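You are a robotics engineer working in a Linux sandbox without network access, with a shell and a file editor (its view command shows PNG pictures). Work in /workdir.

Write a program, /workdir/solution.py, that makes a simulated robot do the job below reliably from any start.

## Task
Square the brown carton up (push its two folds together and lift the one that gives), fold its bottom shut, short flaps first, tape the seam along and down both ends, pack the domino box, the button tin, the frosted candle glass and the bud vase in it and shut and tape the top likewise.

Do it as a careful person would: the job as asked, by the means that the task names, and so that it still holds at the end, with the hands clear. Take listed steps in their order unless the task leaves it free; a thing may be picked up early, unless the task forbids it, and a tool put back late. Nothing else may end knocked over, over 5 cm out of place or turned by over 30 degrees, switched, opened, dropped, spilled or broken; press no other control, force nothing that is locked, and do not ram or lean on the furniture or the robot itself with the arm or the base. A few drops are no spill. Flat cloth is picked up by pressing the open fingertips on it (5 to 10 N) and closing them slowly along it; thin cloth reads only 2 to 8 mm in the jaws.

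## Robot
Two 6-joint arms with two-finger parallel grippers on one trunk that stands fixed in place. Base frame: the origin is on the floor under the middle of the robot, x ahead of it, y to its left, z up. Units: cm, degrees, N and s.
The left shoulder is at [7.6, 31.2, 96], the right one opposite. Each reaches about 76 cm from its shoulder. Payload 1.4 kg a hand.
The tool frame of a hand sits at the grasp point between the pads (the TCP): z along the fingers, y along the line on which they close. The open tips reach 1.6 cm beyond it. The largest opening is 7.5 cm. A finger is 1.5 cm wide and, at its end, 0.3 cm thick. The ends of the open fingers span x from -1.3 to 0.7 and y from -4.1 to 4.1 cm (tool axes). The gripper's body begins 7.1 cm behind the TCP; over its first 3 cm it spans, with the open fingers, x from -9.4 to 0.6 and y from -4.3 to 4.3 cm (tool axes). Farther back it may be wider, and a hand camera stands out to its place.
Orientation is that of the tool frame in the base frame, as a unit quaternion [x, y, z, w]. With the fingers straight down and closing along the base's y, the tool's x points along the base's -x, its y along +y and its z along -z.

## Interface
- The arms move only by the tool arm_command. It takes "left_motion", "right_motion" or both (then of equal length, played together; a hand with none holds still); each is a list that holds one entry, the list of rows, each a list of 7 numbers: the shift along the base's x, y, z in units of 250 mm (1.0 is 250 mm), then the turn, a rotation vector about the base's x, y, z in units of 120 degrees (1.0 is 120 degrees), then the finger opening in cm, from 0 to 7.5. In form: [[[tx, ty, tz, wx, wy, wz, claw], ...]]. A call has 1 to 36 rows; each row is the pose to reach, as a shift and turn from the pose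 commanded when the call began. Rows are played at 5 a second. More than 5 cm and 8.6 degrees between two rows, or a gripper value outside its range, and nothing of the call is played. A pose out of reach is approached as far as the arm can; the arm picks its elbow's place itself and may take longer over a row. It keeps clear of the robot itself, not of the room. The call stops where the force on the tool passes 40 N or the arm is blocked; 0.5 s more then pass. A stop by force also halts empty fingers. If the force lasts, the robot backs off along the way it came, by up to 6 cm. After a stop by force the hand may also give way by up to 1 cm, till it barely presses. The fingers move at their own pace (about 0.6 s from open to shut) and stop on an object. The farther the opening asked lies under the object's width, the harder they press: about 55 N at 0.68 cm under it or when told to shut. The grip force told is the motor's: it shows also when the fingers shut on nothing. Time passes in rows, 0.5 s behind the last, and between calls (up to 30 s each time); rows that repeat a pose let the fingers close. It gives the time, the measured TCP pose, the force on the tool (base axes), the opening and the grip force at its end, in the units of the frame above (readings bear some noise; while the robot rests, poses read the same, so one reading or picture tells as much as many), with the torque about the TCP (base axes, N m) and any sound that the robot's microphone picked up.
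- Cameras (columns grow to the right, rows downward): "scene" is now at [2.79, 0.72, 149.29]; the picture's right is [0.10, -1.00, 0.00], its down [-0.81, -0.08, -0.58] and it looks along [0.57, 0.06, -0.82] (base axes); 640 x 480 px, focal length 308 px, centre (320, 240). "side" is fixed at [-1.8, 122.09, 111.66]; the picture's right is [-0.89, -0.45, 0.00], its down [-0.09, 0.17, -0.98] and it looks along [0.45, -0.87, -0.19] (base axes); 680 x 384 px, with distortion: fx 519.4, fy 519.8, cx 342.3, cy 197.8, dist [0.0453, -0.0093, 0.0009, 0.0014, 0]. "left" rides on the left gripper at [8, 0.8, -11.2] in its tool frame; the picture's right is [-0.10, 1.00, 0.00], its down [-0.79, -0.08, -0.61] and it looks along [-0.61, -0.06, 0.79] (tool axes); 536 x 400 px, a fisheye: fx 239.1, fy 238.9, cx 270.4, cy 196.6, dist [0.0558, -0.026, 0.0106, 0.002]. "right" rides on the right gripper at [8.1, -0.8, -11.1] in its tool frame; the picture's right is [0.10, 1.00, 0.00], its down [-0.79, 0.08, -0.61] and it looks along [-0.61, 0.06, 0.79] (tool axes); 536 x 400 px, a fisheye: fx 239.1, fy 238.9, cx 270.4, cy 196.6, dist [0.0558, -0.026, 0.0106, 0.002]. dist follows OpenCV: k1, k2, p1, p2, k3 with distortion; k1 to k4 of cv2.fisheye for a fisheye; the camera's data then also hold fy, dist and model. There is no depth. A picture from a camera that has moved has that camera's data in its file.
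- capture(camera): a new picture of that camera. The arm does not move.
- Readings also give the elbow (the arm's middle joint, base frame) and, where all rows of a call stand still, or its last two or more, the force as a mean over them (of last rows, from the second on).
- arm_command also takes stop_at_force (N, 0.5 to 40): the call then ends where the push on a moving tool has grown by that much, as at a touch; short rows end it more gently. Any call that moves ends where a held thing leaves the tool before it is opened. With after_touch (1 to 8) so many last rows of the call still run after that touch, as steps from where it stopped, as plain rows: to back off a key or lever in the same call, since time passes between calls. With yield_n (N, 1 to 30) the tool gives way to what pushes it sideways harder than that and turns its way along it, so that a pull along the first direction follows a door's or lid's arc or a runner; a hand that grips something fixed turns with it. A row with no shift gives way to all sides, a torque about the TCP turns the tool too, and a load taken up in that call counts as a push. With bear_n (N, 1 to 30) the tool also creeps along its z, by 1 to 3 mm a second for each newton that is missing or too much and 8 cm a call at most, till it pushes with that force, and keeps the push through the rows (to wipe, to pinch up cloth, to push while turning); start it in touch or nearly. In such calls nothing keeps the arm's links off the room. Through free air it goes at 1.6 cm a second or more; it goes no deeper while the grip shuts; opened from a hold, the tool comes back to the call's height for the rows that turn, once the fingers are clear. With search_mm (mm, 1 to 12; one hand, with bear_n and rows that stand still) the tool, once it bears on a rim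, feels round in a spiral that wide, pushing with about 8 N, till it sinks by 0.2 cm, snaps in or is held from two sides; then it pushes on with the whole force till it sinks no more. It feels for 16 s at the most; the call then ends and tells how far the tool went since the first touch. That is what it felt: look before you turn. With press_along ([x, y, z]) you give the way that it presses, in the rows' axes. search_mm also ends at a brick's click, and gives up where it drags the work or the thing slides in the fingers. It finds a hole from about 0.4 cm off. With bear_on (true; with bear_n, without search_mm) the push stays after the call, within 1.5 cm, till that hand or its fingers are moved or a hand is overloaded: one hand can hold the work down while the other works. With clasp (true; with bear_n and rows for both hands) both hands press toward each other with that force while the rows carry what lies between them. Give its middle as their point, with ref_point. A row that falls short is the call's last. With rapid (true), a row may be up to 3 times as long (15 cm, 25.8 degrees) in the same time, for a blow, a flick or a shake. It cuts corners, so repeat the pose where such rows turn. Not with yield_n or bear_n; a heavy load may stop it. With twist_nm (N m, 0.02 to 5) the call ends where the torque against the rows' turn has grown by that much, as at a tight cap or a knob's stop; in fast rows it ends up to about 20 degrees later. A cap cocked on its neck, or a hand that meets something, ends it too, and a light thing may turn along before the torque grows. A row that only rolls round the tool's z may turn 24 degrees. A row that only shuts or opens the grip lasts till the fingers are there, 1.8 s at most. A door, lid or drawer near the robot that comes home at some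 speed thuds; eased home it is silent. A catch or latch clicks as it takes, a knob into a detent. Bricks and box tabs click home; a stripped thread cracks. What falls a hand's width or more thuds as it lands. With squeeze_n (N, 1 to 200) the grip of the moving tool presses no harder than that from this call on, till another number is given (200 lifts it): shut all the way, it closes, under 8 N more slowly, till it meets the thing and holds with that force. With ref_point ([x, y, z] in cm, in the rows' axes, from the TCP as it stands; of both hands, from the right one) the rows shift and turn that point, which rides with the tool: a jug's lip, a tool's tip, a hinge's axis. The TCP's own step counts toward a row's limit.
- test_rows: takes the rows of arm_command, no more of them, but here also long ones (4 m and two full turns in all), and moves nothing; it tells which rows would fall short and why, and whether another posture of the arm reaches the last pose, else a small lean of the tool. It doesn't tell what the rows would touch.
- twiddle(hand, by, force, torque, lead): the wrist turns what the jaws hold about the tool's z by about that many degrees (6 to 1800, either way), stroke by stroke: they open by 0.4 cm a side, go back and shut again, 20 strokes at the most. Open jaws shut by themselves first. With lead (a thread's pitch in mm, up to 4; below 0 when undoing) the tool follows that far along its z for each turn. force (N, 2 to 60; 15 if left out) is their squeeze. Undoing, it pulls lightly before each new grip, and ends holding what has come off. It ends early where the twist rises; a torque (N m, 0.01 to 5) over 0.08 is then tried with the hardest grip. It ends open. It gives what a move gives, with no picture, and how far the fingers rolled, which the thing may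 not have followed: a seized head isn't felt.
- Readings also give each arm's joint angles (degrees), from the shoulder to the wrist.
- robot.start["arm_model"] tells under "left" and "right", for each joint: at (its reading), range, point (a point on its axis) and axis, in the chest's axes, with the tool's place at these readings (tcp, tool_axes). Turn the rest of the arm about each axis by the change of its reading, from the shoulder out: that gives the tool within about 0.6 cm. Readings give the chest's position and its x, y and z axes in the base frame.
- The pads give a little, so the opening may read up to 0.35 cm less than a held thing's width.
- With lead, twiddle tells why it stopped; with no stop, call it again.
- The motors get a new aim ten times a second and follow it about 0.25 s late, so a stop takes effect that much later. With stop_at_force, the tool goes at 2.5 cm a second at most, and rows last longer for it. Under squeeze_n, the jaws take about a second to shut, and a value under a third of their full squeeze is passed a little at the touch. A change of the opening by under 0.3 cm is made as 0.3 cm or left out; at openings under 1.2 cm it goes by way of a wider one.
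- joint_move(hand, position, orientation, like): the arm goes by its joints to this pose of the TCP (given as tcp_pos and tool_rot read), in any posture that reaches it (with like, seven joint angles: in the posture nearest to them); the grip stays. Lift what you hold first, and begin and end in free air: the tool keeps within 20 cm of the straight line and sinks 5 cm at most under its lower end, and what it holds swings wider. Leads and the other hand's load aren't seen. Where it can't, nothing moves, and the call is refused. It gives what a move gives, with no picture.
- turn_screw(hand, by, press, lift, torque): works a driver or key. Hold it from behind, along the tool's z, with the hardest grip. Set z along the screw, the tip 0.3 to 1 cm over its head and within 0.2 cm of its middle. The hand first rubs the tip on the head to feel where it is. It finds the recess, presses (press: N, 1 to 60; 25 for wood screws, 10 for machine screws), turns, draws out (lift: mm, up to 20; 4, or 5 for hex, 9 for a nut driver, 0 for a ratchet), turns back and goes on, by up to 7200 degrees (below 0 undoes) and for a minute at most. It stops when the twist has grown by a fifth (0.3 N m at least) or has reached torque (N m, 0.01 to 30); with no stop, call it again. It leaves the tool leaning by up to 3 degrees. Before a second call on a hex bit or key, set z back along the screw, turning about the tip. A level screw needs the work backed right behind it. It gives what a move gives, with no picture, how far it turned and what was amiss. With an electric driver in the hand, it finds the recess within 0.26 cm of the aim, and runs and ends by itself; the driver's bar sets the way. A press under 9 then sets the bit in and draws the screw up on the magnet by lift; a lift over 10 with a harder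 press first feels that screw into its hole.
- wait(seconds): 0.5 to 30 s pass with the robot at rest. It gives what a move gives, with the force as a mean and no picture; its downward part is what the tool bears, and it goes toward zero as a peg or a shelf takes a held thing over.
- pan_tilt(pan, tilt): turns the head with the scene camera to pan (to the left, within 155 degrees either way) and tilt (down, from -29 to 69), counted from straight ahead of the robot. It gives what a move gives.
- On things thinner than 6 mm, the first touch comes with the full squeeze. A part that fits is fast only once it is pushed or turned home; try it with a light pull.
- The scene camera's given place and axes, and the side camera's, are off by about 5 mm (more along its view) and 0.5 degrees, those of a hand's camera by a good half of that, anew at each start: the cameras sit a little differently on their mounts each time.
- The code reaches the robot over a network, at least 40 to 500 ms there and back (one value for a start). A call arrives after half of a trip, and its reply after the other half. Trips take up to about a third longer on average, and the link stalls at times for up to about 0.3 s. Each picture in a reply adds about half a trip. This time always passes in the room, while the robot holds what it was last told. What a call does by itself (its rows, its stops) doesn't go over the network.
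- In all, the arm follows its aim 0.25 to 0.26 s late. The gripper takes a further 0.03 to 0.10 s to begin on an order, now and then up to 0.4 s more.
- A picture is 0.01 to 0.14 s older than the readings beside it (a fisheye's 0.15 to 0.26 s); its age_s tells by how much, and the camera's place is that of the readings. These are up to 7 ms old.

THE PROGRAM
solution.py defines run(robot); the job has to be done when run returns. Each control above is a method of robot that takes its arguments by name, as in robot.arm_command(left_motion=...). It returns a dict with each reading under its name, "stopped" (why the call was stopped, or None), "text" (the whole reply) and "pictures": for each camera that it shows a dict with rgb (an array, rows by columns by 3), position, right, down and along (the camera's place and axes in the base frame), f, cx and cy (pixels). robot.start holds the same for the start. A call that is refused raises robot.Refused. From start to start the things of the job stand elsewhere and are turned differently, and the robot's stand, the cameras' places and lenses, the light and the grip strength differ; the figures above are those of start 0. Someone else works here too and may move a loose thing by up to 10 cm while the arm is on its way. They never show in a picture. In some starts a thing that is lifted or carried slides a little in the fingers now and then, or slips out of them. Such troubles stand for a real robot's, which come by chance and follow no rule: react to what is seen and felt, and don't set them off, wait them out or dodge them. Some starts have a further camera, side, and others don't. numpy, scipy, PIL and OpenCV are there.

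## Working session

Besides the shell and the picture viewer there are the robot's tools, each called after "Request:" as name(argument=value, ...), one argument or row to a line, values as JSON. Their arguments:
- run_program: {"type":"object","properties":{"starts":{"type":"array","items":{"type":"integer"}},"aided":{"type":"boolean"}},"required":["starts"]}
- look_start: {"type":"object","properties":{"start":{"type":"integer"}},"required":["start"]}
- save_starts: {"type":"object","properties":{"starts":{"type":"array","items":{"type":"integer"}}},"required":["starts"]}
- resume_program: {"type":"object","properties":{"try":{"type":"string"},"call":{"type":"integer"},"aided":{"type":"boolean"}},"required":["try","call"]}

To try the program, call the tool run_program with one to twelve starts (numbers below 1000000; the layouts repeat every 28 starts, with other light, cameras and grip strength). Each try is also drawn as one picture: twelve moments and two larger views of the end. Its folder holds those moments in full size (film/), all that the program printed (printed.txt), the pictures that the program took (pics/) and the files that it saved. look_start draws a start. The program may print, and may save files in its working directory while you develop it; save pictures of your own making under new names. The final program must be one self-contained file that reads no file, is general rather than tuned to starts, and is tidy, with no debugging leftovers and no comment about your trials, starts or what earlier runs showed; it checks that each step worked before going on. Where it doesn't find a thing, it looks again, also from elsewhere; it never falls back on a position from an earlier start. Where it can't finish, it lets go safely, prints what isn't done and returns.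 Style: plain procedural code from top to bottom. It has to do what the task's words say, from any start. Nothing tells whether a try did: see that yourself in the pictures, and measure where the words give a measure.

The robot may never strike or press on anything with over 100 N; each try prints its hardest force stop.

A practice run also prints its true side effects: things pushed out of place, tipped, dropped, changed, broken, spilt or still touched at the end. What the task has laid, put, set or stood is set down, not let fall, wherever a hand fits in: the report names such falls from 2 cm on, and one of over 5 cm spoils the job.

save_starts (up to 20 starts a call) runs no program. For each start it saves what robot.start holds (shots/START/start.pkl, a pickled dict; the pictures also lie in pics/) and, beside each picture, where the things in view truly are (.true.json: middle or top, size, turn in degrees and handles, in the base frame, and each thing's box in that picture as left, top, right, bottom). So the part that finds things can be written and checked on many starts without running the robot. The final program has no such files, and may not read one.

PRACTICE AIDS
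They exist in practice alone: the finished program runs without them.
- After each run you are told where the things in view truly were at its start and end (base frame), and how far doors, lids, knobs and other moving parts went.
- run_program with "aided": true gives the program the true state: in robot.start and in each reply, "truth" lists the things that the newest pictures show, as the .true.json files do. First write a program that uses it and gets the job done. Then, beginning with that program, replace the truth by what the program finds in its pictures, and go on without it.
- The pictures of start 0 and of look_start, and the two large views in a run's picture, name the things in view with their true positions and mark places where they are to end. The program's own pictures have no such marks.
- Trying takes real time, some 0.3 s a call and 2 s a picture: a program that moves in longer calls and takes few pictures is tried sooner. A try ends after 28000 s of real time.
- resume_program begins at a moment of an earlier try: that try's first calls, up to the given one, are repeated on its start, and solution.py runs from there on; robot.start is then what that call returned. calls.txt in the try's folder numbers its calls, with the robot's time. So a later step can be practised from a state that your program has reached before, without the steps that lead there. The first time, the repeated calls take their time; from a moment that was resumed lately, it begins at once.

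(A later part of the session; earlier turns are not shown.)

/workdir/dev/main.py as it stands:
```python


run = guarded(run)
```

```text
truly, at the start (base frame, cm): brown carton middle [34.5, 5.5, 74.2], turned -84.0 degrees; domino box middle [38.8, 24.7, 75.7], turned 98.0 degrees; brown carton inside top [30.1, 5.0, 81.8], turned -84.0 degrees; button tin middle [56.6, -3.7, 75.7], turned 161.0 degrees; frosted candle glass middle [59.2, -23.2, 77.2], turned 133.0 degrees; bud vase middle [29.1, -25.7, 77.6], turned -125.0 degrees; brown carton left wall middle [34.1, 8.9, 74.8], turned to 2.0 degrees (shut 90.0, open 0.0); brown carton left bottom flap middle [25.7, 8.0, 74.8], turned to 0.0 degrees (shut 90.0, open 0.0); tall shaker middle [31.5, 26.0, 78.7], turned -81.0 degrees; brown carton left top flap middle [42.6, 9.9, 74.8], turned to 0.0 degrees (shut 90.0, open 0.0); brown carton front bottom flap middle [25.7, 4.5, 74.2], turned to 0.0 degrees (shut 90.0, open 0.0); brown carton front top flap middle [43.3, 6.4, 74.2], turned to 0.0 degrees (shut 90.0, open 0.0); brown carton back bottom flap middle [27.3, -10.4, 75.1], turned to 0.0 degrees (shut 90.0, open 0.0); brown carton back wall middle [36.1, -9.5, 75.1], turned to 178.0 degrees (shut 90.0, open 0.0); brown carton back top flap middle [44.9, -8.5, 75.1], turned to 0.0 degrees (shut 90.0, open 0.0); short shaker middle [27.5, 40.0, 76.7], turned -101.0 degrees
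truly, at the end (base frame, cm): brown carton middle [45.8, -10.7, 86.6], turned -15.0 degrees; domino box middle [46.9, 33.4, 75.7], turned -174.0 degrees; brown carton inside top [47.7, -3.2, 91.1], turned -15.0 degrees; button tin middle [58.4, 45.7, 75.7], turned -165.0 degrees; frosted candle glass middle [64.7, -26.7, 77.2], turned 61.0 degrees; bud vase middle [67.7, -35.3, 77.6], turned 144.0 degrees; short shaker middle [27.5, 40.0, 76.7], turned -101.0 degrees; tall shaker middle [31.5, 26.0, 78.7], turned -81.0 degrees; red tape gun middle [40.5, -41.4, 76.9], turned 7.0 degrees; brown carton front bottom flap middle [46.8, -7.0, 91.7], turned to 90.3 degrees (shut 90.0, open 0.0); brown carton left bottom flap middle [40.8, -1.5, 91.3], turned to 90.7 degrees (shut 90.0, open 0.0)
truly, parts that move: brown carton left wall turns from 90 (shut) to 0 (open) degrees: 2 at the start, 2 to 127.8 on the way, 88.6 at the end; brown carton left bottom flap turns from 90 (shut) to 0 (open) degrees: 0 at the start, 0 to 166.3 on the way, 90.7 at the end; brown carton left top flap turns from 90 (shut) to 0 (open) degrees: 0 at the start, -1.4 to 0 on the way, -1.1 at the end; brown carton front bottom flap turns from 90 (shut) to 0 (open) degrees: 0 at the start, -5.3 to 90.4 on the way, 90.3 at the end; brown carton front top flap turns from 90 (shut) to 0 (open) degrees: 0 at the start, -2.4 to 4.8 on the way, 0.1 at the end; brown carton back bottom flap turns from 90 (shut) to 0 (open) degrees: 0 at the start, -7.8 to 90.4 on the way, 90.4 at the end; brown carton back wall turns from 90 (shut) to 0 (open) degrees: 178 at the start, 52.2 to 178 on the way, 91.4 at the end; brown carton back top flap turns from 90 (shut) to 0 (open) degrees: 0 at the start, -0.4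 to 4.4 on the way, 0.9 at the end
make_room t=250: the frosted candle glass is not where it was
GAVE UP seal

start 29: the program ran to its end; ended at 1490 s after 747 calls; force stops 0; side effects: none; picture: runs/127_start29/film.png
truly, at the start (base frame, cm): brown carton middle [33.3, 4.8, 74.2], turned -94.0 degrees; domino box middle [46.7, 23.7, 75.7], turned 36.0 degrees; brown carton inside top [28.9, 5.1, 81.8], turned -94.0 degrees; button tin middle [60.7, 35.5, 75.7], turned -139.0 degrees; frosted candle glass middle [56.8, -15.4, 77.2], turned 36.0 degrees; bud vase middle [49.5, -27.3, 77.6], turned 168.0 degrees; brown carton back wall middle [32.4, -10.2, 75.1], turned to 178.0 degrees (shut 90.0, open 0.0); short shaker middle [27.5, 40.0, 76.7], turned -101.0 degrees; brown carton back bottom flap middle [23.5, -9.6, 75.1], turned to 0.0 degrees (shut 90.0, open 0.0); brown carton back top flap middle [41.3, -10.7, 75.1], turned to 0.0 degrees (shut 90.0, open 0.0); brown carton front bottom flap middle [24.4, 5.4, 74.2], turned to 0.0 degrees (shut 90.0, open 0.0); brown carton left wall middle [33.5, 8.3, 74.8], turned to 2.0 degrees (shut 90.0, open 0.0); brown carton front top flap middle [42.2, 4.3, 74.2], turned to 0.0 degrees (shut 90.0, open 0.0); brown carton left bottom flap middle [25.1, 8.8, 74.8], turned to 0.0 degrees (shut 90.0, open 0.0); tall shaker middle [31.5, 26.0, 78.7], turned -81.0 degrees; brown carton left top flap middle [42.0, 7.8, 74.8], turned to 0.0 degrees (shut 90.0, open 0.0)
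truly, at the end (base frame, cm): brown carton middle [42.2, -5.8, 79.2], turned 167.0 degrees; domino box middle [47.1, 5.3, 76.3], turned -14.0 degrees; brown carton inside top [43.9, 1.7, 74.8], turned 167.0 degrees; button tin middle [44.9, -1.6, 76.3], turned 171.0 degrees; frosted candle glass middle [35.9, 0.5, 77.9], turned 76.0 degrees; bud vase middle [36.7, 8.3, 78.3], turned -163.0 degrees; short shaker middle [27.5, 40.0, 76.7], turned -101.0 degrees; tall shaker middle [31.5, 26.0, 78.7], turned -81.0 degrees; red tape gun middle [40.3, -40.8, 76.9], turned 6.0 degrees; brown carton back top flap middle [44.4, 5.6, 84.3], turned to 90.3 degrees (shut 90.0, open 0.0); brown carton back wall middle [45.2, 9.3, 79.2], turned to 91.5 degrees (shut 90.0, open 0.0); brown carton right top flap middle [36.5, 3.5, 83.9], turned to 90.0 degrees (shut 90.0, open 0.0)
truly, parts that move: brown carton back wall turns from 90 (shut) to 0 (open) degrees: 178 at the start, 53.6 to 178 on the way, 91.5 at the end; brown carton back bottom flap turns from 90 (shut) to 0 (open) degrees: 0 at the start, -5.9 to 90.4 on the way, 90 at the end; brown carton back top flap turns from 90 (shut) to 0 (open) degrees: 0 at the start, -1.2 to 90.3 on the way, 90.3 at the end; brown carton front bottom flap turns from 90 (shut) to 0 (open) degrees: 0 at the start, -5.5 to 90.4 on the way, 90 at the end; brown carton left wall turns from 90 (shut) to 0 (open) degrees: 2 at the start, 2 to 126.4 on the way, 88.5 at the end; brown carton front top flap turns from 90 (shut) to 0 (open) degrees: 0 at the start, -15.5 to 90.3 on the way, 90.3 at the end; brown carton left bottom flap turns from 90 (shut) to 0 (open) degrees: 0 at the start, 0 to 169.1 on the way, 89.7 at the end; brown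 carton left top flap turns from 90 (shut) to 0 (open) degrees: 0 at the start, -5.5 to 138.6 on the way, 90 at the end
move_gun t=124: stopped in row 1 (right hand): the held thing left the tool; the comma
make_room t=225: the frosted candle glass is not where it was
seal t=617: stopped in row 7 (right hand): the held thing left the tool; the comma
seal t=740: the roller has left the seam

start 33: the program ran to its end; ended at 1072 s after 633 calls; force stops 0; side effects: none; picture: runs/127_start33/film.png
truly, at the start (base frame, cm): brown carton middle [40.0, 0.5, 74.2], turned -64.0 degrees; domino box middle [59.5, 24.2, 75.7], turned 39.0 degrees; brown carton inside top [35.9, -1.4, 81.8], turned -64.0 degrees; button tin middle [51.2, 42.5, 75.7], turned -45.0 degrees; frosted candle glass middle [64.0, 0.1, 77.2], turned 93.0 degrees; bud vase middle [61.6, -25.0, 77.6], turned 88.0 degrees; tall shaker middle [41.5, 26.0, 78.7], turned -81.0 degrees; brown carton left wall middle [38.4, 3.7, 74.8], turned to 2.0 degrees (shut 90.0, open 0.0); brown carton left bottom flap middle [30.8, 0.0, 74.8], turned to 0.0 degrees (shut 90.0, open 0.0); red tape gun middle [49.9, -40.8, 76.9], turned 6.0 degrees; brown carton left top flap middle [46.1, 7.4, 74.8], turned to 0.0 degrees (shut 90.0, open 0.0); brown carton front bottom flap middle [31.9, -3.3, 74.2], turned to 0.0 degrees (shut 90.0, open 0.0); brown carton front top flap middle [48.0, 4.4, 74.2], turned to 0.0 degrees (shut 90.0, open 0.0); brown carton right bottom flap middle [40.3, -19.8, 74.4], turned to -0.0 degrees (shut 90.0, open 0.0); short shaker middle [37.5, 40.0, 76.7], turned -101.0 degrees; brown carton back bottom flap middle [38.5, -16.8, 75.1], turned to 0.0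 degrees (shut 90.0, open 0.0)
truly, at the end (base frame, cm): brown carton middle [42.1, -5.2, 79.2], turned 167.0 degrees; domino box middle [46.4, 5.2, 76.3], turned -10.0 degrees; brown carton inside top [43.8, 2.3, 74.8], turned 167.0 degrees; button tin middle [44.9, -1.4, 76.3], turned -8.0 degrees; frosted candle glass middle [35.7, 0.7, 77.9], turned -144.0 degrees; bud vase middle [36.4, 9.2, 78.3], turned -158.0 degrees; short shaker middle [37.5, 40.0, 76.7], turned -101.0 degrees; tall shaker middle [41.5, 26.0, 78.7], turned -81.0 degrees; red tape gun middle [48.8, -40.9, 76.9], turned 7.0 degrees; brown carton back top flap middle [44.4, 6.1, 84.3], turned to 90.3 degrees (shut 90.0, open 0.0); brown carton right top flap middle [36.5, 4.0, 83.9], turned to 90.0 degrees (shut 90.0, open 0.0); brown carton back wall middle [45.2, 9.8, 79.2], turned to 91.2 degrees (shut 90.0, open 0.0)
truly, parts that move: brown carton left wall turns from 90 (shut) to 0 (open) degrees: 2 at the start, 2 to 125.8 on the way, 88.8 at the end; brown carton left bottom flap turns from 90 (shut) to 0 (open) degrees: 0 at the start, 0 to 167.1 on the way, 89.7 at the end; brown carton left top flap turns from 90 (shut) to 0 (open) degrees: 0 at the start, -5.5 to 137.4 on the way, 90 at the end; brown carton front bottom flap turns from 90 (shut) to 0 (open) degrees: 0 at the start, -6.7 to 90.3 on the way, 90 at the end; brown carton front top flap turns from 90 (shut) to 0 (open) degrees: 0 at the start, -8.7 to 90.3 on the way, 90.3 at the end; brown carton right bottom flap turns from 90 (shut) to 0 (open) degrees: -0 at the start, -0 to 162.7 on the way, 89.8 at the end; brown carton back bottom flap turns from 90 (shut) to 0 (open) degrees: 0 at the start, -7.7 to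 90.3 on the way, 90 at the end; brown carton back top flap turns from 90 (shut) to 0 (open) degrees: 0 at the start, -0.2 to 90.3 on the way, 90.3 at the end

start 34: the program ran to its end; ended at 1245 s after 639 calls; force stops 0; side effects: none; picture: runs/127_start34/film.png
truly, at the start (base frame, cm): brown carton middle [46.4, -4.3, 74.2], turned -82.0 degrees; domino box middle [64.8, 27.9, 75.7], turned 166.0 degrees; brown carton inside top [42.0, -4.9, 81.8], turned -82.0 degrees; button tin middle [64.5, 39.4, 75.7], turned 34.0 degrees; frosted candle glass middle [64.4, 0.4, 77.2], turned -70.0 degrees; bud vase middle [70.5, -11.4, 77.6], turned -121.0 degrees; brown carton front bottom flap middle [37.6, -5.6, 74.2], turned to 0.0 degrees (shut 90.0, open 0.0); brown carton left bottom flap middle [37.5, -2.0, 74.8], turned to 0.0 degrees (shut 90.0, open 0.0); brown carton back bottom flap middle [39.8, -20.4, 75.1], turned to 0.0 degrees (shut 90.0, open 0.0); brown carton left wall middle [45.9, -0.8, 74.8], turned to 2.0 degrees (shut 90.0, open 0.0); short shaker middle [42.5, 40.0, 76.7], turned -101.0 degrees; brown carton back wall middle [48.6, -19.1, 75.1], turned to 178.0 degrees (shut 90.0, open 0.0); brown carton left top flap middle [54.3, 0.4, 74.8], turned to 0.0 degrees (shut 90.0, open 0.0); brown carton front top flap middle [55.2, -3.0, 74.2], turned to 0.0 degrees (shut 90.0, open 0.0); brown carton back top flap middle [57.4, -17.8, 75.1], turned to 0.0 degrees (shut 90.0, open 0.0); tall shaker middle [46.5, 26.0, 78.7], turned -81.0 degrees
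truly, at the end (base frame, cm): brown carton middle [42.9, -4.9, 79.2], turned 168.0 degrees; domino box middle [47.6, 5.8, 76.4], turned 163.0 degrees; brown carton inside top [44.5, 2.6, 74.8], turned 168.0 degrees; button tin middle [45.6, -1.0, 76.3], turned -9.0 degrees; frosted candle glass middle [36.5, 0.9, 77.9], turned 66.0 degrees; bud vase middle [37.1, 8.5, 78.3], turned 20.0 degrees; short shaker middle [42.5, 40.0, 76.7], turned -101.0 degrees; tall shaker middle [46.5, 26.0, 78.7], turned -81.0 degrees; red tape gun middle [55.0, -40.5, 76.9], turned 6.0 degrees; brown carton right top flap middle [37.1, 4.2, 83.9], turned to 90.0 degrees (shut 90.0, open 0.0); brown carton back top flap middle [45.0, 6.5, 84.3], turned to 90.3 degrees (shut 90.0, open 0.0); brown carton back wall middle [45.7, 10.2, 79.2], turned to 91.4 degrees (shut 90.0, open 0.0)
truly, parts that move: brown carton front bottom flap turns from 90 (shut) to 0 (open) degrees: 0 at the start, -8.4 to 90.4 on the way, 90 at the end; brown carton left bottom flap turns from 90 (shut) to 0 (open) degrees: 0 at the start, 0 to 170.8 on the way, 89.7 at the end; brown carton back bottom flap turns from 90 (shut) to 0 (open) degrees: 0 at the start, -5.6 to 90.4 on the way, 90 at the end; brown carton left wall turns from 90 (shut) to 0 (open) degrees: 2 at the start, 2 to 129.9 on the way, 88.6 at the end; brown carton back wall turns from 90 (shut) to 0 (open) degrees: 178 at the start, 50.1 to 178 on the way, 91.4 at the end; brown carton left top flap turns from 90 (shut) to 0 (open) degrees: 0 at the start, -5.6 to 138.6 on the way, 90 at the end; brown carton front top flap turns from 90 (shut) to 0 (open) degrees: 0 at the start, -3.3 to 90.3 on the way, 90.3 at the end; brown carton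 back top flap turns from 90 (shut) to 0 (open) degrees: 0 at the start, -0.9 to 90.3 on the way, 90.3 at the end
pack t=826: the bud vase was missed

start 38: the program ran to its end; ended at 385 s after 197 calls; force stops 0; side effects: none; picture: runs/127_start38/film.png
truly, at the start (base frame, cm): brown carton middle [50.0, -5.0, 74.2], turned -105.0 degrees; domino box middle [69.4, 21.9, 75.7], turned 158.0 degrees; brown carton inside top [45.7, -3.9, 81.8], turned -105.0 degrees; button tin middle [70.5, 1.9, 75.7], turned -127.0 degrees; frosted candle glass middle [61.6, -31.9, 77.2], turned -142.0 degrees; bud vase middle [71.4, -8.1, 77.6], turned 104.0 degrees; brown carton back bottom flap middle [37.6, -17.3, 75.1], turned to 0.0 degrees (shut 90.0, open 0.0); brown carton right bottom flap middle [37.1, -20.7, 74.4], turned to -0.0 degrees (shut 90.0, open 0.0); tall shaker middle [46.5, 21.0, 78.7], turned -81.0 degrees; brown carton front bottom flap middle [41.5, -2.8, 74.2], turned to 0.0 degrees (shut 90.0, open 0.0); brown carton back wall middle [46.2, -19.5, 75.1], turned to 178.0 degrees (shut 90.0, open 0.0); brown carton left bottom flap middle [42.7, 0.5, 74.8], turned to 0.0 degrees (shut 90.0, open 0.0); brown carton left wall middle [50.9, -1.6, 74.8], turned to 2.0 degrees (shut 90.0, open 0.0); short shaker middle [42.5, 35.0, 76.7], turned -101.0 degrees; brown carton back top flap middle [54.8, -21.8, 75.1], turned to 0.0 degrees (shut 90.0, open 0.0); brown carton front top flap middle [58.6, -7.3, 74.2], turned to 0.0 degrees (shut 90.0, open 0.0)
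truly, at the end (base frame, cm): brown carton middle [47.7, -5.4, 74.2], turned -92.0 degrees; domino box middle [60.2, 37.8, 75.7], turned 162.0 degrees; brown carton inside top [43.3, -5.3, 81.8], turned -92.0 degrees; button tin middle [70.5, 1.9, 75.7], turned -127.0 degrees; frosted candle glass middle [66.8, -31.3, 77.2], turned -157.0 degrees; bud vase middle [66.6, -19.8, 77.6], turned 93.0 degrees; short shaker middle [42.5, 35.0, 76.7], turned -101.0 degrees; brown carton right bottom flap middle [38.7, -23.6, 74.4], turned to -0.0 degrees (shut 90.0, open 0.0); brown carton back bottom flap middle [38.4, -20.1, 75.1], turned to 0.0 degrees (shut 90.0, open 0.0); tall shaker middle [46.5, 21.0, 78.7], turned -81.0 degrees; red tape gun middle [54.6, -45.5, 76.9], turned 8.0 degrees; brown carton back wall middle [47.3, -20.4, 75.1], turned to 178.0 degrees (shut 90.0, open 0.0)
truly, parts that move: brown carton back bottom flap turns from 90 (shut) to 0 (open) degrees: 0 at the start, 0 to 0 on the way, 0 at the end; brown carton right bottom flap turns from 90 (shut) to 0 (open) degrees: -0 at the start, -0 to -0 on the way, -0 at the end; brown carton front bottom flap turns from 90 (shut) to 0 (open) degrees: 0 at the start, 0 to 0 on the way, 0 at the end; brown carton back wall turns from 90 (shut) to 0 (open) degrees: 178 at the start, 178 to 178 on the way, 178 at the end; brown carton left bottom flap turns from 90 (shut) to 0 (open) degrees: 0 at the start, 0 to 0 on the way, 0 at the end; brown carton left wall turns from 90 (shut) to 0 (open) degrees: 2 at the start, 2 to 2 on the way, 2 at the end; brown carton back top flap turns from 90 (shut) to 0 (open) degrees: 0 at the start, 0 to 0 on the way, 0 at the end; brown carton front top flap turns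 from 90 (shut) to 0 (open) degrees: 0 at the start, 0 to 0 on the way, 0 at the end
GAVE UP prepare

start 39: the program ran to its end; ended at 1093 s after 634 calls; force stops 0; side effects: none; picture: runs/127_start39/film.png
truly, at the start (base frame, cm): brown carton middle [44.5, 5.5, 74.2], turned -90.0 degrees; domino box middle [62.5, 42.6, 75.7], turned -31.0 degrees; brown carton inside top [40.0, 5.5, 81.8], turned -90.0 degrees; button tin middle [64.8, 2.6, 75.7], turned 48.0 degrees; frosted candle glass middle [64.9, -15.9, 77.2], turned -169.0 degrees; bud vase middle [55.8, -23.1, 77.6], turned -168.0 degrees; tall shaker middle [41.5, 26.0, 78.7], turned -81.0 degrees; brown carton left bottom flap middle [36.0, 9.0, 74.8], turned to 0.0 degrees (shut 90.0, open 0.0); brown carton left wall middle [44.5, 9.0, 74.8], turned to 2.0 degrees (shut 90.0, open 0.0); brown carton front bottom flap middle [35.6, 5.5, 74.2], turned to 0.0 degrees (shut 90.0, open 0.0); short shaker middle [37.5, 40.0, 76.7], turned -101.0 degrees; brown carton left top flap middle [53.0, 9.0, 74.8], turned to 0.0 degrees (shut 90.0, open 0.0); red tape gun middle [49.9, -40.8, 76.9], turned 6.0 degrees; brown carton front top flap middle [53.4, 5.5, 74.2], turned to 0.0 degrees (shut 90.0, open 0.0); brown carton back bottom flap middle [35.6, -9.5, 75.1], turned to 0.0 degrees (shut 90.0, open 0.0); brown carton back wall middle [44.5, -9.5, 75.1], turned to 178.0 degrees (shut 90.0, open 0.0)
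truly, at the end (base frame, cm): brown carton middle [41.8, -5.3, 79.2], turned 168.0 degrees; domino box middle [46.0, 5.7, 76.3], turned -17.0 degrees; brown carton inside top [43.4, 2.2, 74.8], turned 168.0 degrees; button tin middle [43.8, -1.2, 76.3], turned -12.0 degrees; frosted candle glass middle [35.3, 0.5, 77.9], turned -45.0 degrees; bud vase middle [35.8, 9.0, 78.3], turned -79.0 degrees; short shaker middle [37.5, 40.0, 76.7], turned -101.0 degrees; tall shaker middle [41.5, 26.0, 78.7], turned -81.0 degrees; red tape gun middle [49.1, -40.6, 76.9], turned 6.0 degrees; brown carton back top flap middle [43.9, 6.0, 84.3], turned to 90.3 degrees (shut 90.0, open 0.0); brown carton back wall middle [44.7, 9.8, 79.2], turned to 91.3 degrees (shut 90.0, open 0.0); brown carton right top flap middle [36.0, 3.9, 83.9], turned to 90.0 degrees (shut 90.0, open 0.0)
truly, parts that move: brown carton left bottom flap turns from 90 (shut) to 0 (open) degrees: 0 at the start, 0 to 170.9 on the way, 89.7 at the end; brown carton left wall turns from 90 (shut) to 0 (open) degrees: 2 at the start, 2 to 126 on the way, 88.7 at the end; brown carton front bottom flap turns from 90 (shut) to 0 (open) degrees: 0 at the start, -5.8 to 90.4 on the way, 90 at the end; brown carton left top flap turns from 90 (shut) to 0 (open) degrees: 0 at the start, -5.4 to 138.6 on the way, 90 at the end; brown carton front top flap turns from 90 (shut) to 0 (open) degrees: 0 at the start, -5 to 90.3 on the way, 90.3 at the end; brown carton back bottom flap turns from 90 (shut) to 0 (open) degrees: 0 at the start, -7.8 to 90.3 on the way, 90 at the end; brown carton back wall turns from 90 (shut) to 0 (open) degrees: 178 at the start, 54 to 178 on the way, 91.3 at the end; brown carton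 right bottom flap turns from 90 (shut) to 0 (open) degrees: -0 at the start, -0 to 160.7 on the way, 89.7 at the end
```

```bash
cd /workdir && cp -r src src_127 && wc -l src/* && ls runs | grep '^127' && cat build.py
```

```text
  182 src/10_kin.py
  159 src/20_motion.py
   50 src/30_world.py
  340 src/32_vision.py
   74 src/33_calib.py
  113 src/35_hands.py
  283 src/40_carton.py
   61 src/42_turn.py
  163 src/45_tape.py
  190 src/50_things.py
  271 src/60_job.py
 1886 total
127_start20
127_start21
127_start25
127_start29
127_start33
127_start34
127_start38
127_start39
127_start43
127_start47
127_start49
127_start54
"""build.py main.py [run call]...: solution.py = src + hooks + dev overrides + main; build.py final: src alone."""
import sys, glob, pickle, base64, os, zlib
src = ''.join(open(f).read() for f in sorted(glob.glob('/workdir/src/*.py')))
if sys.argv[1] != 'final':
    res = []
    for run, n in zip(sys.argv[2::2], sys.argv[3::2]):
        d = '/workdir/runs/' + run
        d = d if os.path.isdir(d) else sorted(glob.glob(d + '*'))[0]
        f = open(d + '/rec.pkl', 'rb'); hit = None
        while True:
            try: e = pickle.load(f)
            except EOFError: break
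            if e['n'] == int(n): hit = e
        assert hit, 'no such call'
        key = list(hit['r']['left_tcp_pos']) + list(hit['r']['right_tcp_pos']) + [hit['r']['time']]
        res.append((key, base64.b64encode(zlib.compress(pickle.dumps({k: hit[k] for k in ('n', 'aim', 'truth', 'state') if k in hit}))).decode()))
    src += open('/workdir/dev/hooks.py').read() + '\nRESUME = %r\n' % res + ''.join(open(f).read() for f in os.environ.get('EXTRA', '').split()) + open(sys.argv[1]).read()
open('/workdir/solution.py', 'w').write(src)
compile(src, 'solution.py', 'exec')
```

```bash
cd /workdir && cat src/10_kin.py src/20_motion.py
```

```text
"""Makes up a flat carton, tapes its bottom, packs four things in it, and shuts and tapes its top.

Lengths are in cm, angles in degrees, forces in N. A pose is (place, axes) or (place, axes, opening).
"""
import itertools

import cv2
import numpy as np
from scipy import ndimage, optimize
from scipy.spatial.transform import Rotation

X, Y, Z = np.eye(3)
TABLE = 74.0
SIDE = {'left': 1.0, 'right': -1.0}
OTHER = {'left': 'right', 'right': 'left'}
DOWN = np.diag([-1.0, 1.0, -1.0])


class Trouble(Exception):
    """A step did not work."""


# ---------------------------------------------------------------- geometry

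def vec(*numbers):
    return np.array(numbers, float)


def unit(v):
    return np.asarray(v, float) / np.linalg.norm(v)


def capped(v, length):
    return v * min(1.0, length / max(np.linalg.norm(v), 1e-6))


def sin(angle):
    return np.sin(np.radians(angle))


def cos(angle):
    return np.cos(np.radians(angle))


def bearing(v):
    return np.degrees(np.arctan2(v[1], v[0]))


def wrap(angle, period=360):
    return (angle + period / 2) % period - period / 2


def turned(v):
    return cv2.Rodrigues(np.radians(v))[0]


def rot(axis, angle):
    return turned(unit(axis) * angle)


def rotvec(R):
    return Rotation.from_matrix(R).as_rotvec(degrees=True)


def frame(z, x):
    """Tool axes with the fingers along z and the camera side as near to x as may be."""
    z = unit(z)
    x = unit(x - z * np.dot(x, z))
    return np.column_stack([x, np.cross(z, x), z])


def leaning(toward, lean):
    """Tool axes with the fingers down, but pointing toward this side by lean; the camera is on the other side."""
    return frame(toward * sin(lean) - Z * cos(lean), -toward)


# ---------------------------------------------------------------- the arms

LOW = vec(-148, -88, 2, -88, 2, -118)
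HIGH = vec(173, 118, 175, 88, 178, 118)
STIFFNESS = vec(80, 80, 80, 10, 10, 10)
# How far the readings are off: the joints' zeros, the arm's root, and the camera's shift and turn on its mount.
FLAWS = {name: np.zeros(15) for name in ('left', 'right', 'scene')}
FLAWLESS = np.zeros(15)


def joints_for(hand, p, R):
    """The six joint readings of a pose, and the degrees left to the nearest joint's end (below 0: out of reach)."""
    s, flaws = SIDE[hand], FLAWS[hand]
    w = p - 16.63 * R[:, 2] - 4.4 * R[:, 0] - vec(6, 30 * s, 96) - flaws[6:9]
    pan = bearing(w)
    A = rot(Z, -pan) @ R
    pitch = bearing((A[2, 2], A[0, 2])) % 360
    lean = np.degrees(np.arcsin(np.clip(A[1, 2], -1, 1)))
    out, up = np.hypot(w[0], w[1]) - 2 - 7.4 * sin(pitch), w[2] - 7.4 * cos(pitch)
    stretch = (out ** 2 + up ** 2 - 26.4 ** 2 - 25.224 ** 2) / (2 * 26.4 * 25.224)
    bend = np.degrees(np.arccos(np.clip(stretch, -1, 1)))
    shoulder = bearing((up, out)) - bearing((26.4 + 25.224 * cos(bend), 25.224 * sin(bend)))
    elbow = bend + 13.76
    roll = bearing(((rot(Y, pitch) @ rot(X, -lean)).T @ A)[:, 0])
    q = vec(-s * pan, shoulder, elbow, pitch - shoulder - elbow, 90 + s * lean, -s * roll) - flaws[:6]
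    return q, min((q - LOW).min(), (HIGH - q).min(), bend - 10 if stretch < 1 else -10 - 100 * (stretch - 1))


def chain(hand, q, flaws=None):
    """The tool's place and axes at these joint readings, with a point on each joint's axis and that axis."""
    s, flaws = SIDE[hand], FLAWS[hand] if flaws is None else flaws
    p, R = vec(6, 30 * s, 96) + flaws[6:9], np.eye(3)
    links = (((0, 0, 0), -s * Z, 0), ((2, 0, 0), Y, 0), ((0, 0, 26.4), Y, 90), ((24.5, 0, 6), Y, 90),
             ((0, 0, -7.4), s * X, 90), ((0, 0, 0), s * Z, 0))
    points, axes = [], []
    for (shift, axis, zero), angle in zip(links, q + flaws[:6]):
        p = p + R @ shift
        points.append(p)
        axes.append(R @ axis)
        R = R @ turned(axis * (angle - zero))
    return p + R @ vec(-4.4, 0, -16.63), R @ DOWN, np.array(points), np.array(axes)


def room(hand, p, R):
    return joints_for(hand, p, R)[1]


def reachable(hand, p, R, margin=3.0):
    """The tool's axes, turned as little as is needed for the arm to reach p."""
    for _ in range(30):
        if room(hand, p, R) >= margin:
            break
        R = max((rot(axis, d) @ R for axis in (X, Y, Z) for d in (-1.5, 1.5)), key=lambda Q: room(hand, p, Q))
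    return R


def bending(hand, q, push, at):
    """How far the soft joints give when a point of the tool pushes with this force."""
    p, R, points, axes = chain(hand, q)
    return np.degrees(np.cross(axes, (p + R @ at - points) / 100) @ push / STIFFNESS)


def loaded(hand, p, R, push, at=(0, 0, 1.3)):
    """The pose to ask for so that the arm rests at p, R while a point of the tool pushes with this force."""
    q = joints_for(hand, p, R)[0]
    return chain(hand, q + bending(hand, q, push, at))[:2]


def tips_at(hand, tip, R, opening, push=(0, 0, 0)):
    """The pose that puts the point between the fingertips at tip, pushing with this force."""
    R = reachable(hand, tip - 1.5 * R[:, 2], R, 5)
    return (*loaded(hand, tip - 1.5 * R[:, 2], R, push), opening)


def hand_balls(hand, p, R, opening):
    """Balls (x, y, z, radius) that fill the fingers, the hand, its camera and the wrist."""
    balls = []
    for z, back, half in ((1.3, -0.7, 0.2), (0.2, -1.8, 0.35), (-1.2, -3.0, 0.55), (-2.8, -4.4, 0.75),
                          (-4.4, -6.0, 0.95), (-6.0, -8.3, 1.15)):
        for x in np.linspace(0.6 - half, back, int(2 - back / 1.3)):
            balls += [(x, s * (opening / 2 + half), z, half) for s in (1, -1)]
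    balls += [(x, y, -8.0, 0.95) for x in np.linspace(-8.6, -0.2, 6) for y in np.linspace(-3.5, 3.5, 5)]
    balls += [(-4.4, 0, z, 3.0) for z in (-11, -13, -15, -17.5)] + [(-8.2, 0, -9.6, 1.5)]
    balls += [(x, 0.6 * SIDE[hand], -11.8, 0.6) for x in (0, 1.5, 3, 4.5, 6)] + [(8.4, 0.8 * SIDE[hand], -11.8, 1.9)]
    balls = np.array(balls)
    balls[:, :3] = p + balls[:, :3] @ R.T
    return balls


def arm_balls(hand, p, R):
    """Balls that fill the wrist motor and the two long links."""
    _, _, points, axes = chain(hand, joints_for(hand, p, R)[0])
    balls = [(*(points[4] + SIDE[hand] * d * axes[4]), 4.0) for d in (0.0, 4.0, 8.0)]
    for a, b in ((3, 2), (2, 1)):
        balls += [(*(points[a] + f * (points[b] - points[a])), 4.5) for f in np.linspace(0, 1, 7)]
    return np.array(balls)


def gap_to_block(balls, middle, axes, half):
    """The least distance from the balls to a block (below 0 inside it)."""
    d = np.abs((balls[:, :3] - middle) @ axes) - half
    return (np.linalg.norm(np.maximum(d, 0), axis=1) + np.minimum(d.max(1), 0) - balls[:, 3]).min()


def gap_to_trunk(balls):
    return (np.maximum(balls[:, 0] - 16.5, balls[:, 2] - 91.5) - balls[:, 3]).min()


# ---------------------------------------------------------------- moving

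LINK = {}       # the robot and its last reply
AIM = {}        # for each hand: the pose that is wanted
SENT = {}       # the pose that was commanded for it, as the robot reckons it
HEADING = {}    # the way that each joint last went, from -1 to 1
LOAD = {}       # the weight in the hand, and its place in the tool's axes
TAKEN = {}      # the pose at which the hand took that weight up
EMPTY = (0.0, np.zeros(3))


def begin(robot):
    LINK.update(robot=robot, reply=robot.start)
    for hand in SIDE:
        AIM[hand] = (*pose(hand), float(np.clip(opening(hand), 0, 7.5)))
        SENT[hand] = pose_as_read(hand)
        HEADING[hand], LOAD[hand] = np.zeros(6), EMPTY


def call(name, **arguments):
    robot = LINK['robot']
    try:
        reply = getattr(robot, name)(**arguments)
    except robot.Refused as refusal:
        raise Trouble(f'the robot refused: {refusal}')
    if 'left_tcp_pos' in reply:
        LINK['reply'] = reply
    return reply


def pose_as_read(hand):
    reply = LINK['reply']
    return vec(*reply[hand + '_tcp_pos']), Rotation.from_quat(reply[hand + '_tool_rot']).as_matrix()


def joints(hand):
    return np.delete(LINK['reply'][hand + '_joint angles'], 2)


def pose(hand):
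    return chain(hand, joints(hand))[:2]


def fingertips(hand):
    p, R = pose(hand)
    return p + 1.5 * R[:, 2]


def opening(hand):
    return LINK['reply'][hand + '_gripper_width']


def between(a, b, f):
    return a[0] + f * (b[0] - a[0]), turned(f * rotvec(b[1] @ a[1].T)) @ a[1]


def rows_apart(a, b, shift, turn):
    return max(np.linalg.norm(b[0] - a[0]) / shift, np.linalg.norm(rotvec(b[1] @ a[1].T)) / turn)


def lead(hand, before, after):
    """The command that takes the hand to a pose: each joint is sent ahead by what friction and load keep it back."""
    q = joints_for(hand, *after[:2])[0]
    way = HEADING[hand] = np.clip(HEADING[hand] + (q - joints_for(hand, *before[:2])[0]) / 0.3, -1, 1)
    reach = np.linalg.norm(after[0][:2] - 10 * after[1][:2, 2] - vec(6, 30 * SIDE[hand]))
    lag = vec(0.25, 0.026 * reach, 0.6 if way[2] > 0 else 0.95, 1.2, 0.75, 0.75)
    q = q + way * lag + bending(hand, q, LOAD[hand][0] * Z, LOAD[hand][1])
    return (*chain(hand, np.clip(q, LOW + 0.5, HIGH - 0.5), FLAWLESS)[:2], after[2])


def send(hand):
    """Commands a hand's pose outright. Rows count from the commanded pose, and one that falls short shifts it."""
    call('joint_move', hand=hand, position=SENT[hand][0].tolist(), like=LINK['reply'][hand + '_joint angles'],
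         orientation=Rotation.from_matrix(SENT[hand][1]).as_quat().tolist())


def halt(hands, stopped):
    """After a call that ended early: makes the poses at which the hands stand their commanded ones, as a stop does."""
    for hand in SIDE if stopped else hands:
        SENT[hand], AIM[hand], HEADING[hand] = pose_as_read(hand), (*pose(hand), AIM[hand][2]), np.zeros(6)
        if not stopped:
            send(hand)


def move(left=None, right=None, speed=20.0, turn=38.0, **how):
    """Takes one or both hands through their poses, in step with each other. Gives the sounds heard meanwhile."""
    ways = {hand: way if isinstance(way, list) else [way] for hand, way in (('left', left), ('right', right)) if way}
    track = {hand: [] for hand in ways}
    for k in range(max(map(len, ways.values()))):
        start = dict(AIM)
        goal = {hand: way[min(k, len(way) - 1)] for hand, way in ways.items()}
        count = int(max(rows_apart(start[hand], goal[hand], speed / 5, turn / 5) for hand in ways) + 0.999) or 1
        for f in np.arange(1, count + 1) / count:
            step = {}
            for hand in ways:
                p, R = between(start[hand], goal[hand], f)
                before, AIM[hand] = AIM[hand], (p, reachable(hand, p, R), goal[hand][2])
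                step[hand] = (track[hand][-1] if track[hand] else SENT[hand], lead(hand, before, AIM[hand]))
            parts = int(max(rows_apart(*pair, 4.9, 8.5) for pair in step.values())) + 1
            for hand, (a, b) in step.items():
                track[hand] += [(*between(a, b, part / parts), b[2]) for part in range(1, parts + 1)]
    sounds = ''
    for first in range(0, len(next(iter(track.values()))), 36):
        rows = {hand + '_motion': [[[*((p - SENT[hand][0]) / 25).tolist(), *(rotvec(R @ SENT[hand][1].T) / 120).tolist(),
                                     float(g)] for p, R, g in track[hand][first:first + 36]]] for hand in ways}
        reply = call('arm_command', **rows, **how)
        sounds += str(reply.get('heard', ''))
        if reply['stopped'] or 'out of reach' in reply['text']:
            halt(ways, reply['stopped'])
            raise Trouble(reply['stopped'] or 'a pose was out of reach')
        SENT.update({hand: track[hand][first:first + 36][-1][:2] for hand in ways})
    return sounds


def swing(hand, goal):
    """Poses that take the hand to the goal by turning all joints evenly, without sagging on the way."""
    start = AIM[hand]
    q0, q1 = (joints_for(hand, *end[:2])[0] for end in (start, goal))
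    count = int(np.abs(q1 - q0).max() / 12) + 1
    way = []
    for f in np.arange(1, count + 1) / count:
        p, R = chain(hand, q0 + f * (q1 - q0))[:2]
        way.append((vec(*p[:2], max(p[2], start[0][2] + f * (goal[0][2] - start[0][2]))), R, goal[2]))
    return way


def grip(hand, width, force=30):
    """Opens or shuts the fingers where they are, and tells how wide they stand."""
    try:
        move(**{hand: [(*AIM[hand][:2], width)] * 2}, squeeze_n=force)
    except Trouble:
        if abs(opening(hand) - width) > 0.5:
            raise
    return opening(hand)


def rest(*hands):
    """Takes the hands out to the sides, where they hide little."""
    move(**{hand: swing(hand, (vec(30, 42 * SIDE[hand], 106), leaning(X, 20), 7.5)) for hand in hands}, speed=24)
    for hand in hands:
        if rows_apart(pose(hand), AIM[hand], 0.8, 2.2) > 1:
            send(hand)


def shifted(hand, by, width=None):
    p, R, g = AIM[hand]
    return p + by, R, g if width is None else width


def felt(hand, at=(0, 0, 1.3)):
    """The force with which a point of the tool pushes, from how far the joints stand off their aim."""
    p, R = pose(hand)
    q = joints_for(hand, p, R)[0]
    _, _, points, axes = chain(hand, q)
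    torque = STIFFNESS * np.radians(joints_for(hand, *AIM[hand][:2])[0] - q)
    trust = vec(1, 1, 1, 4, 6, 6)
    return np.linalg.lstsq(np.cross(axes, (p + R @ at - points) / 100) * trust[:, None], torque * trust, rcond=None)[0]
```

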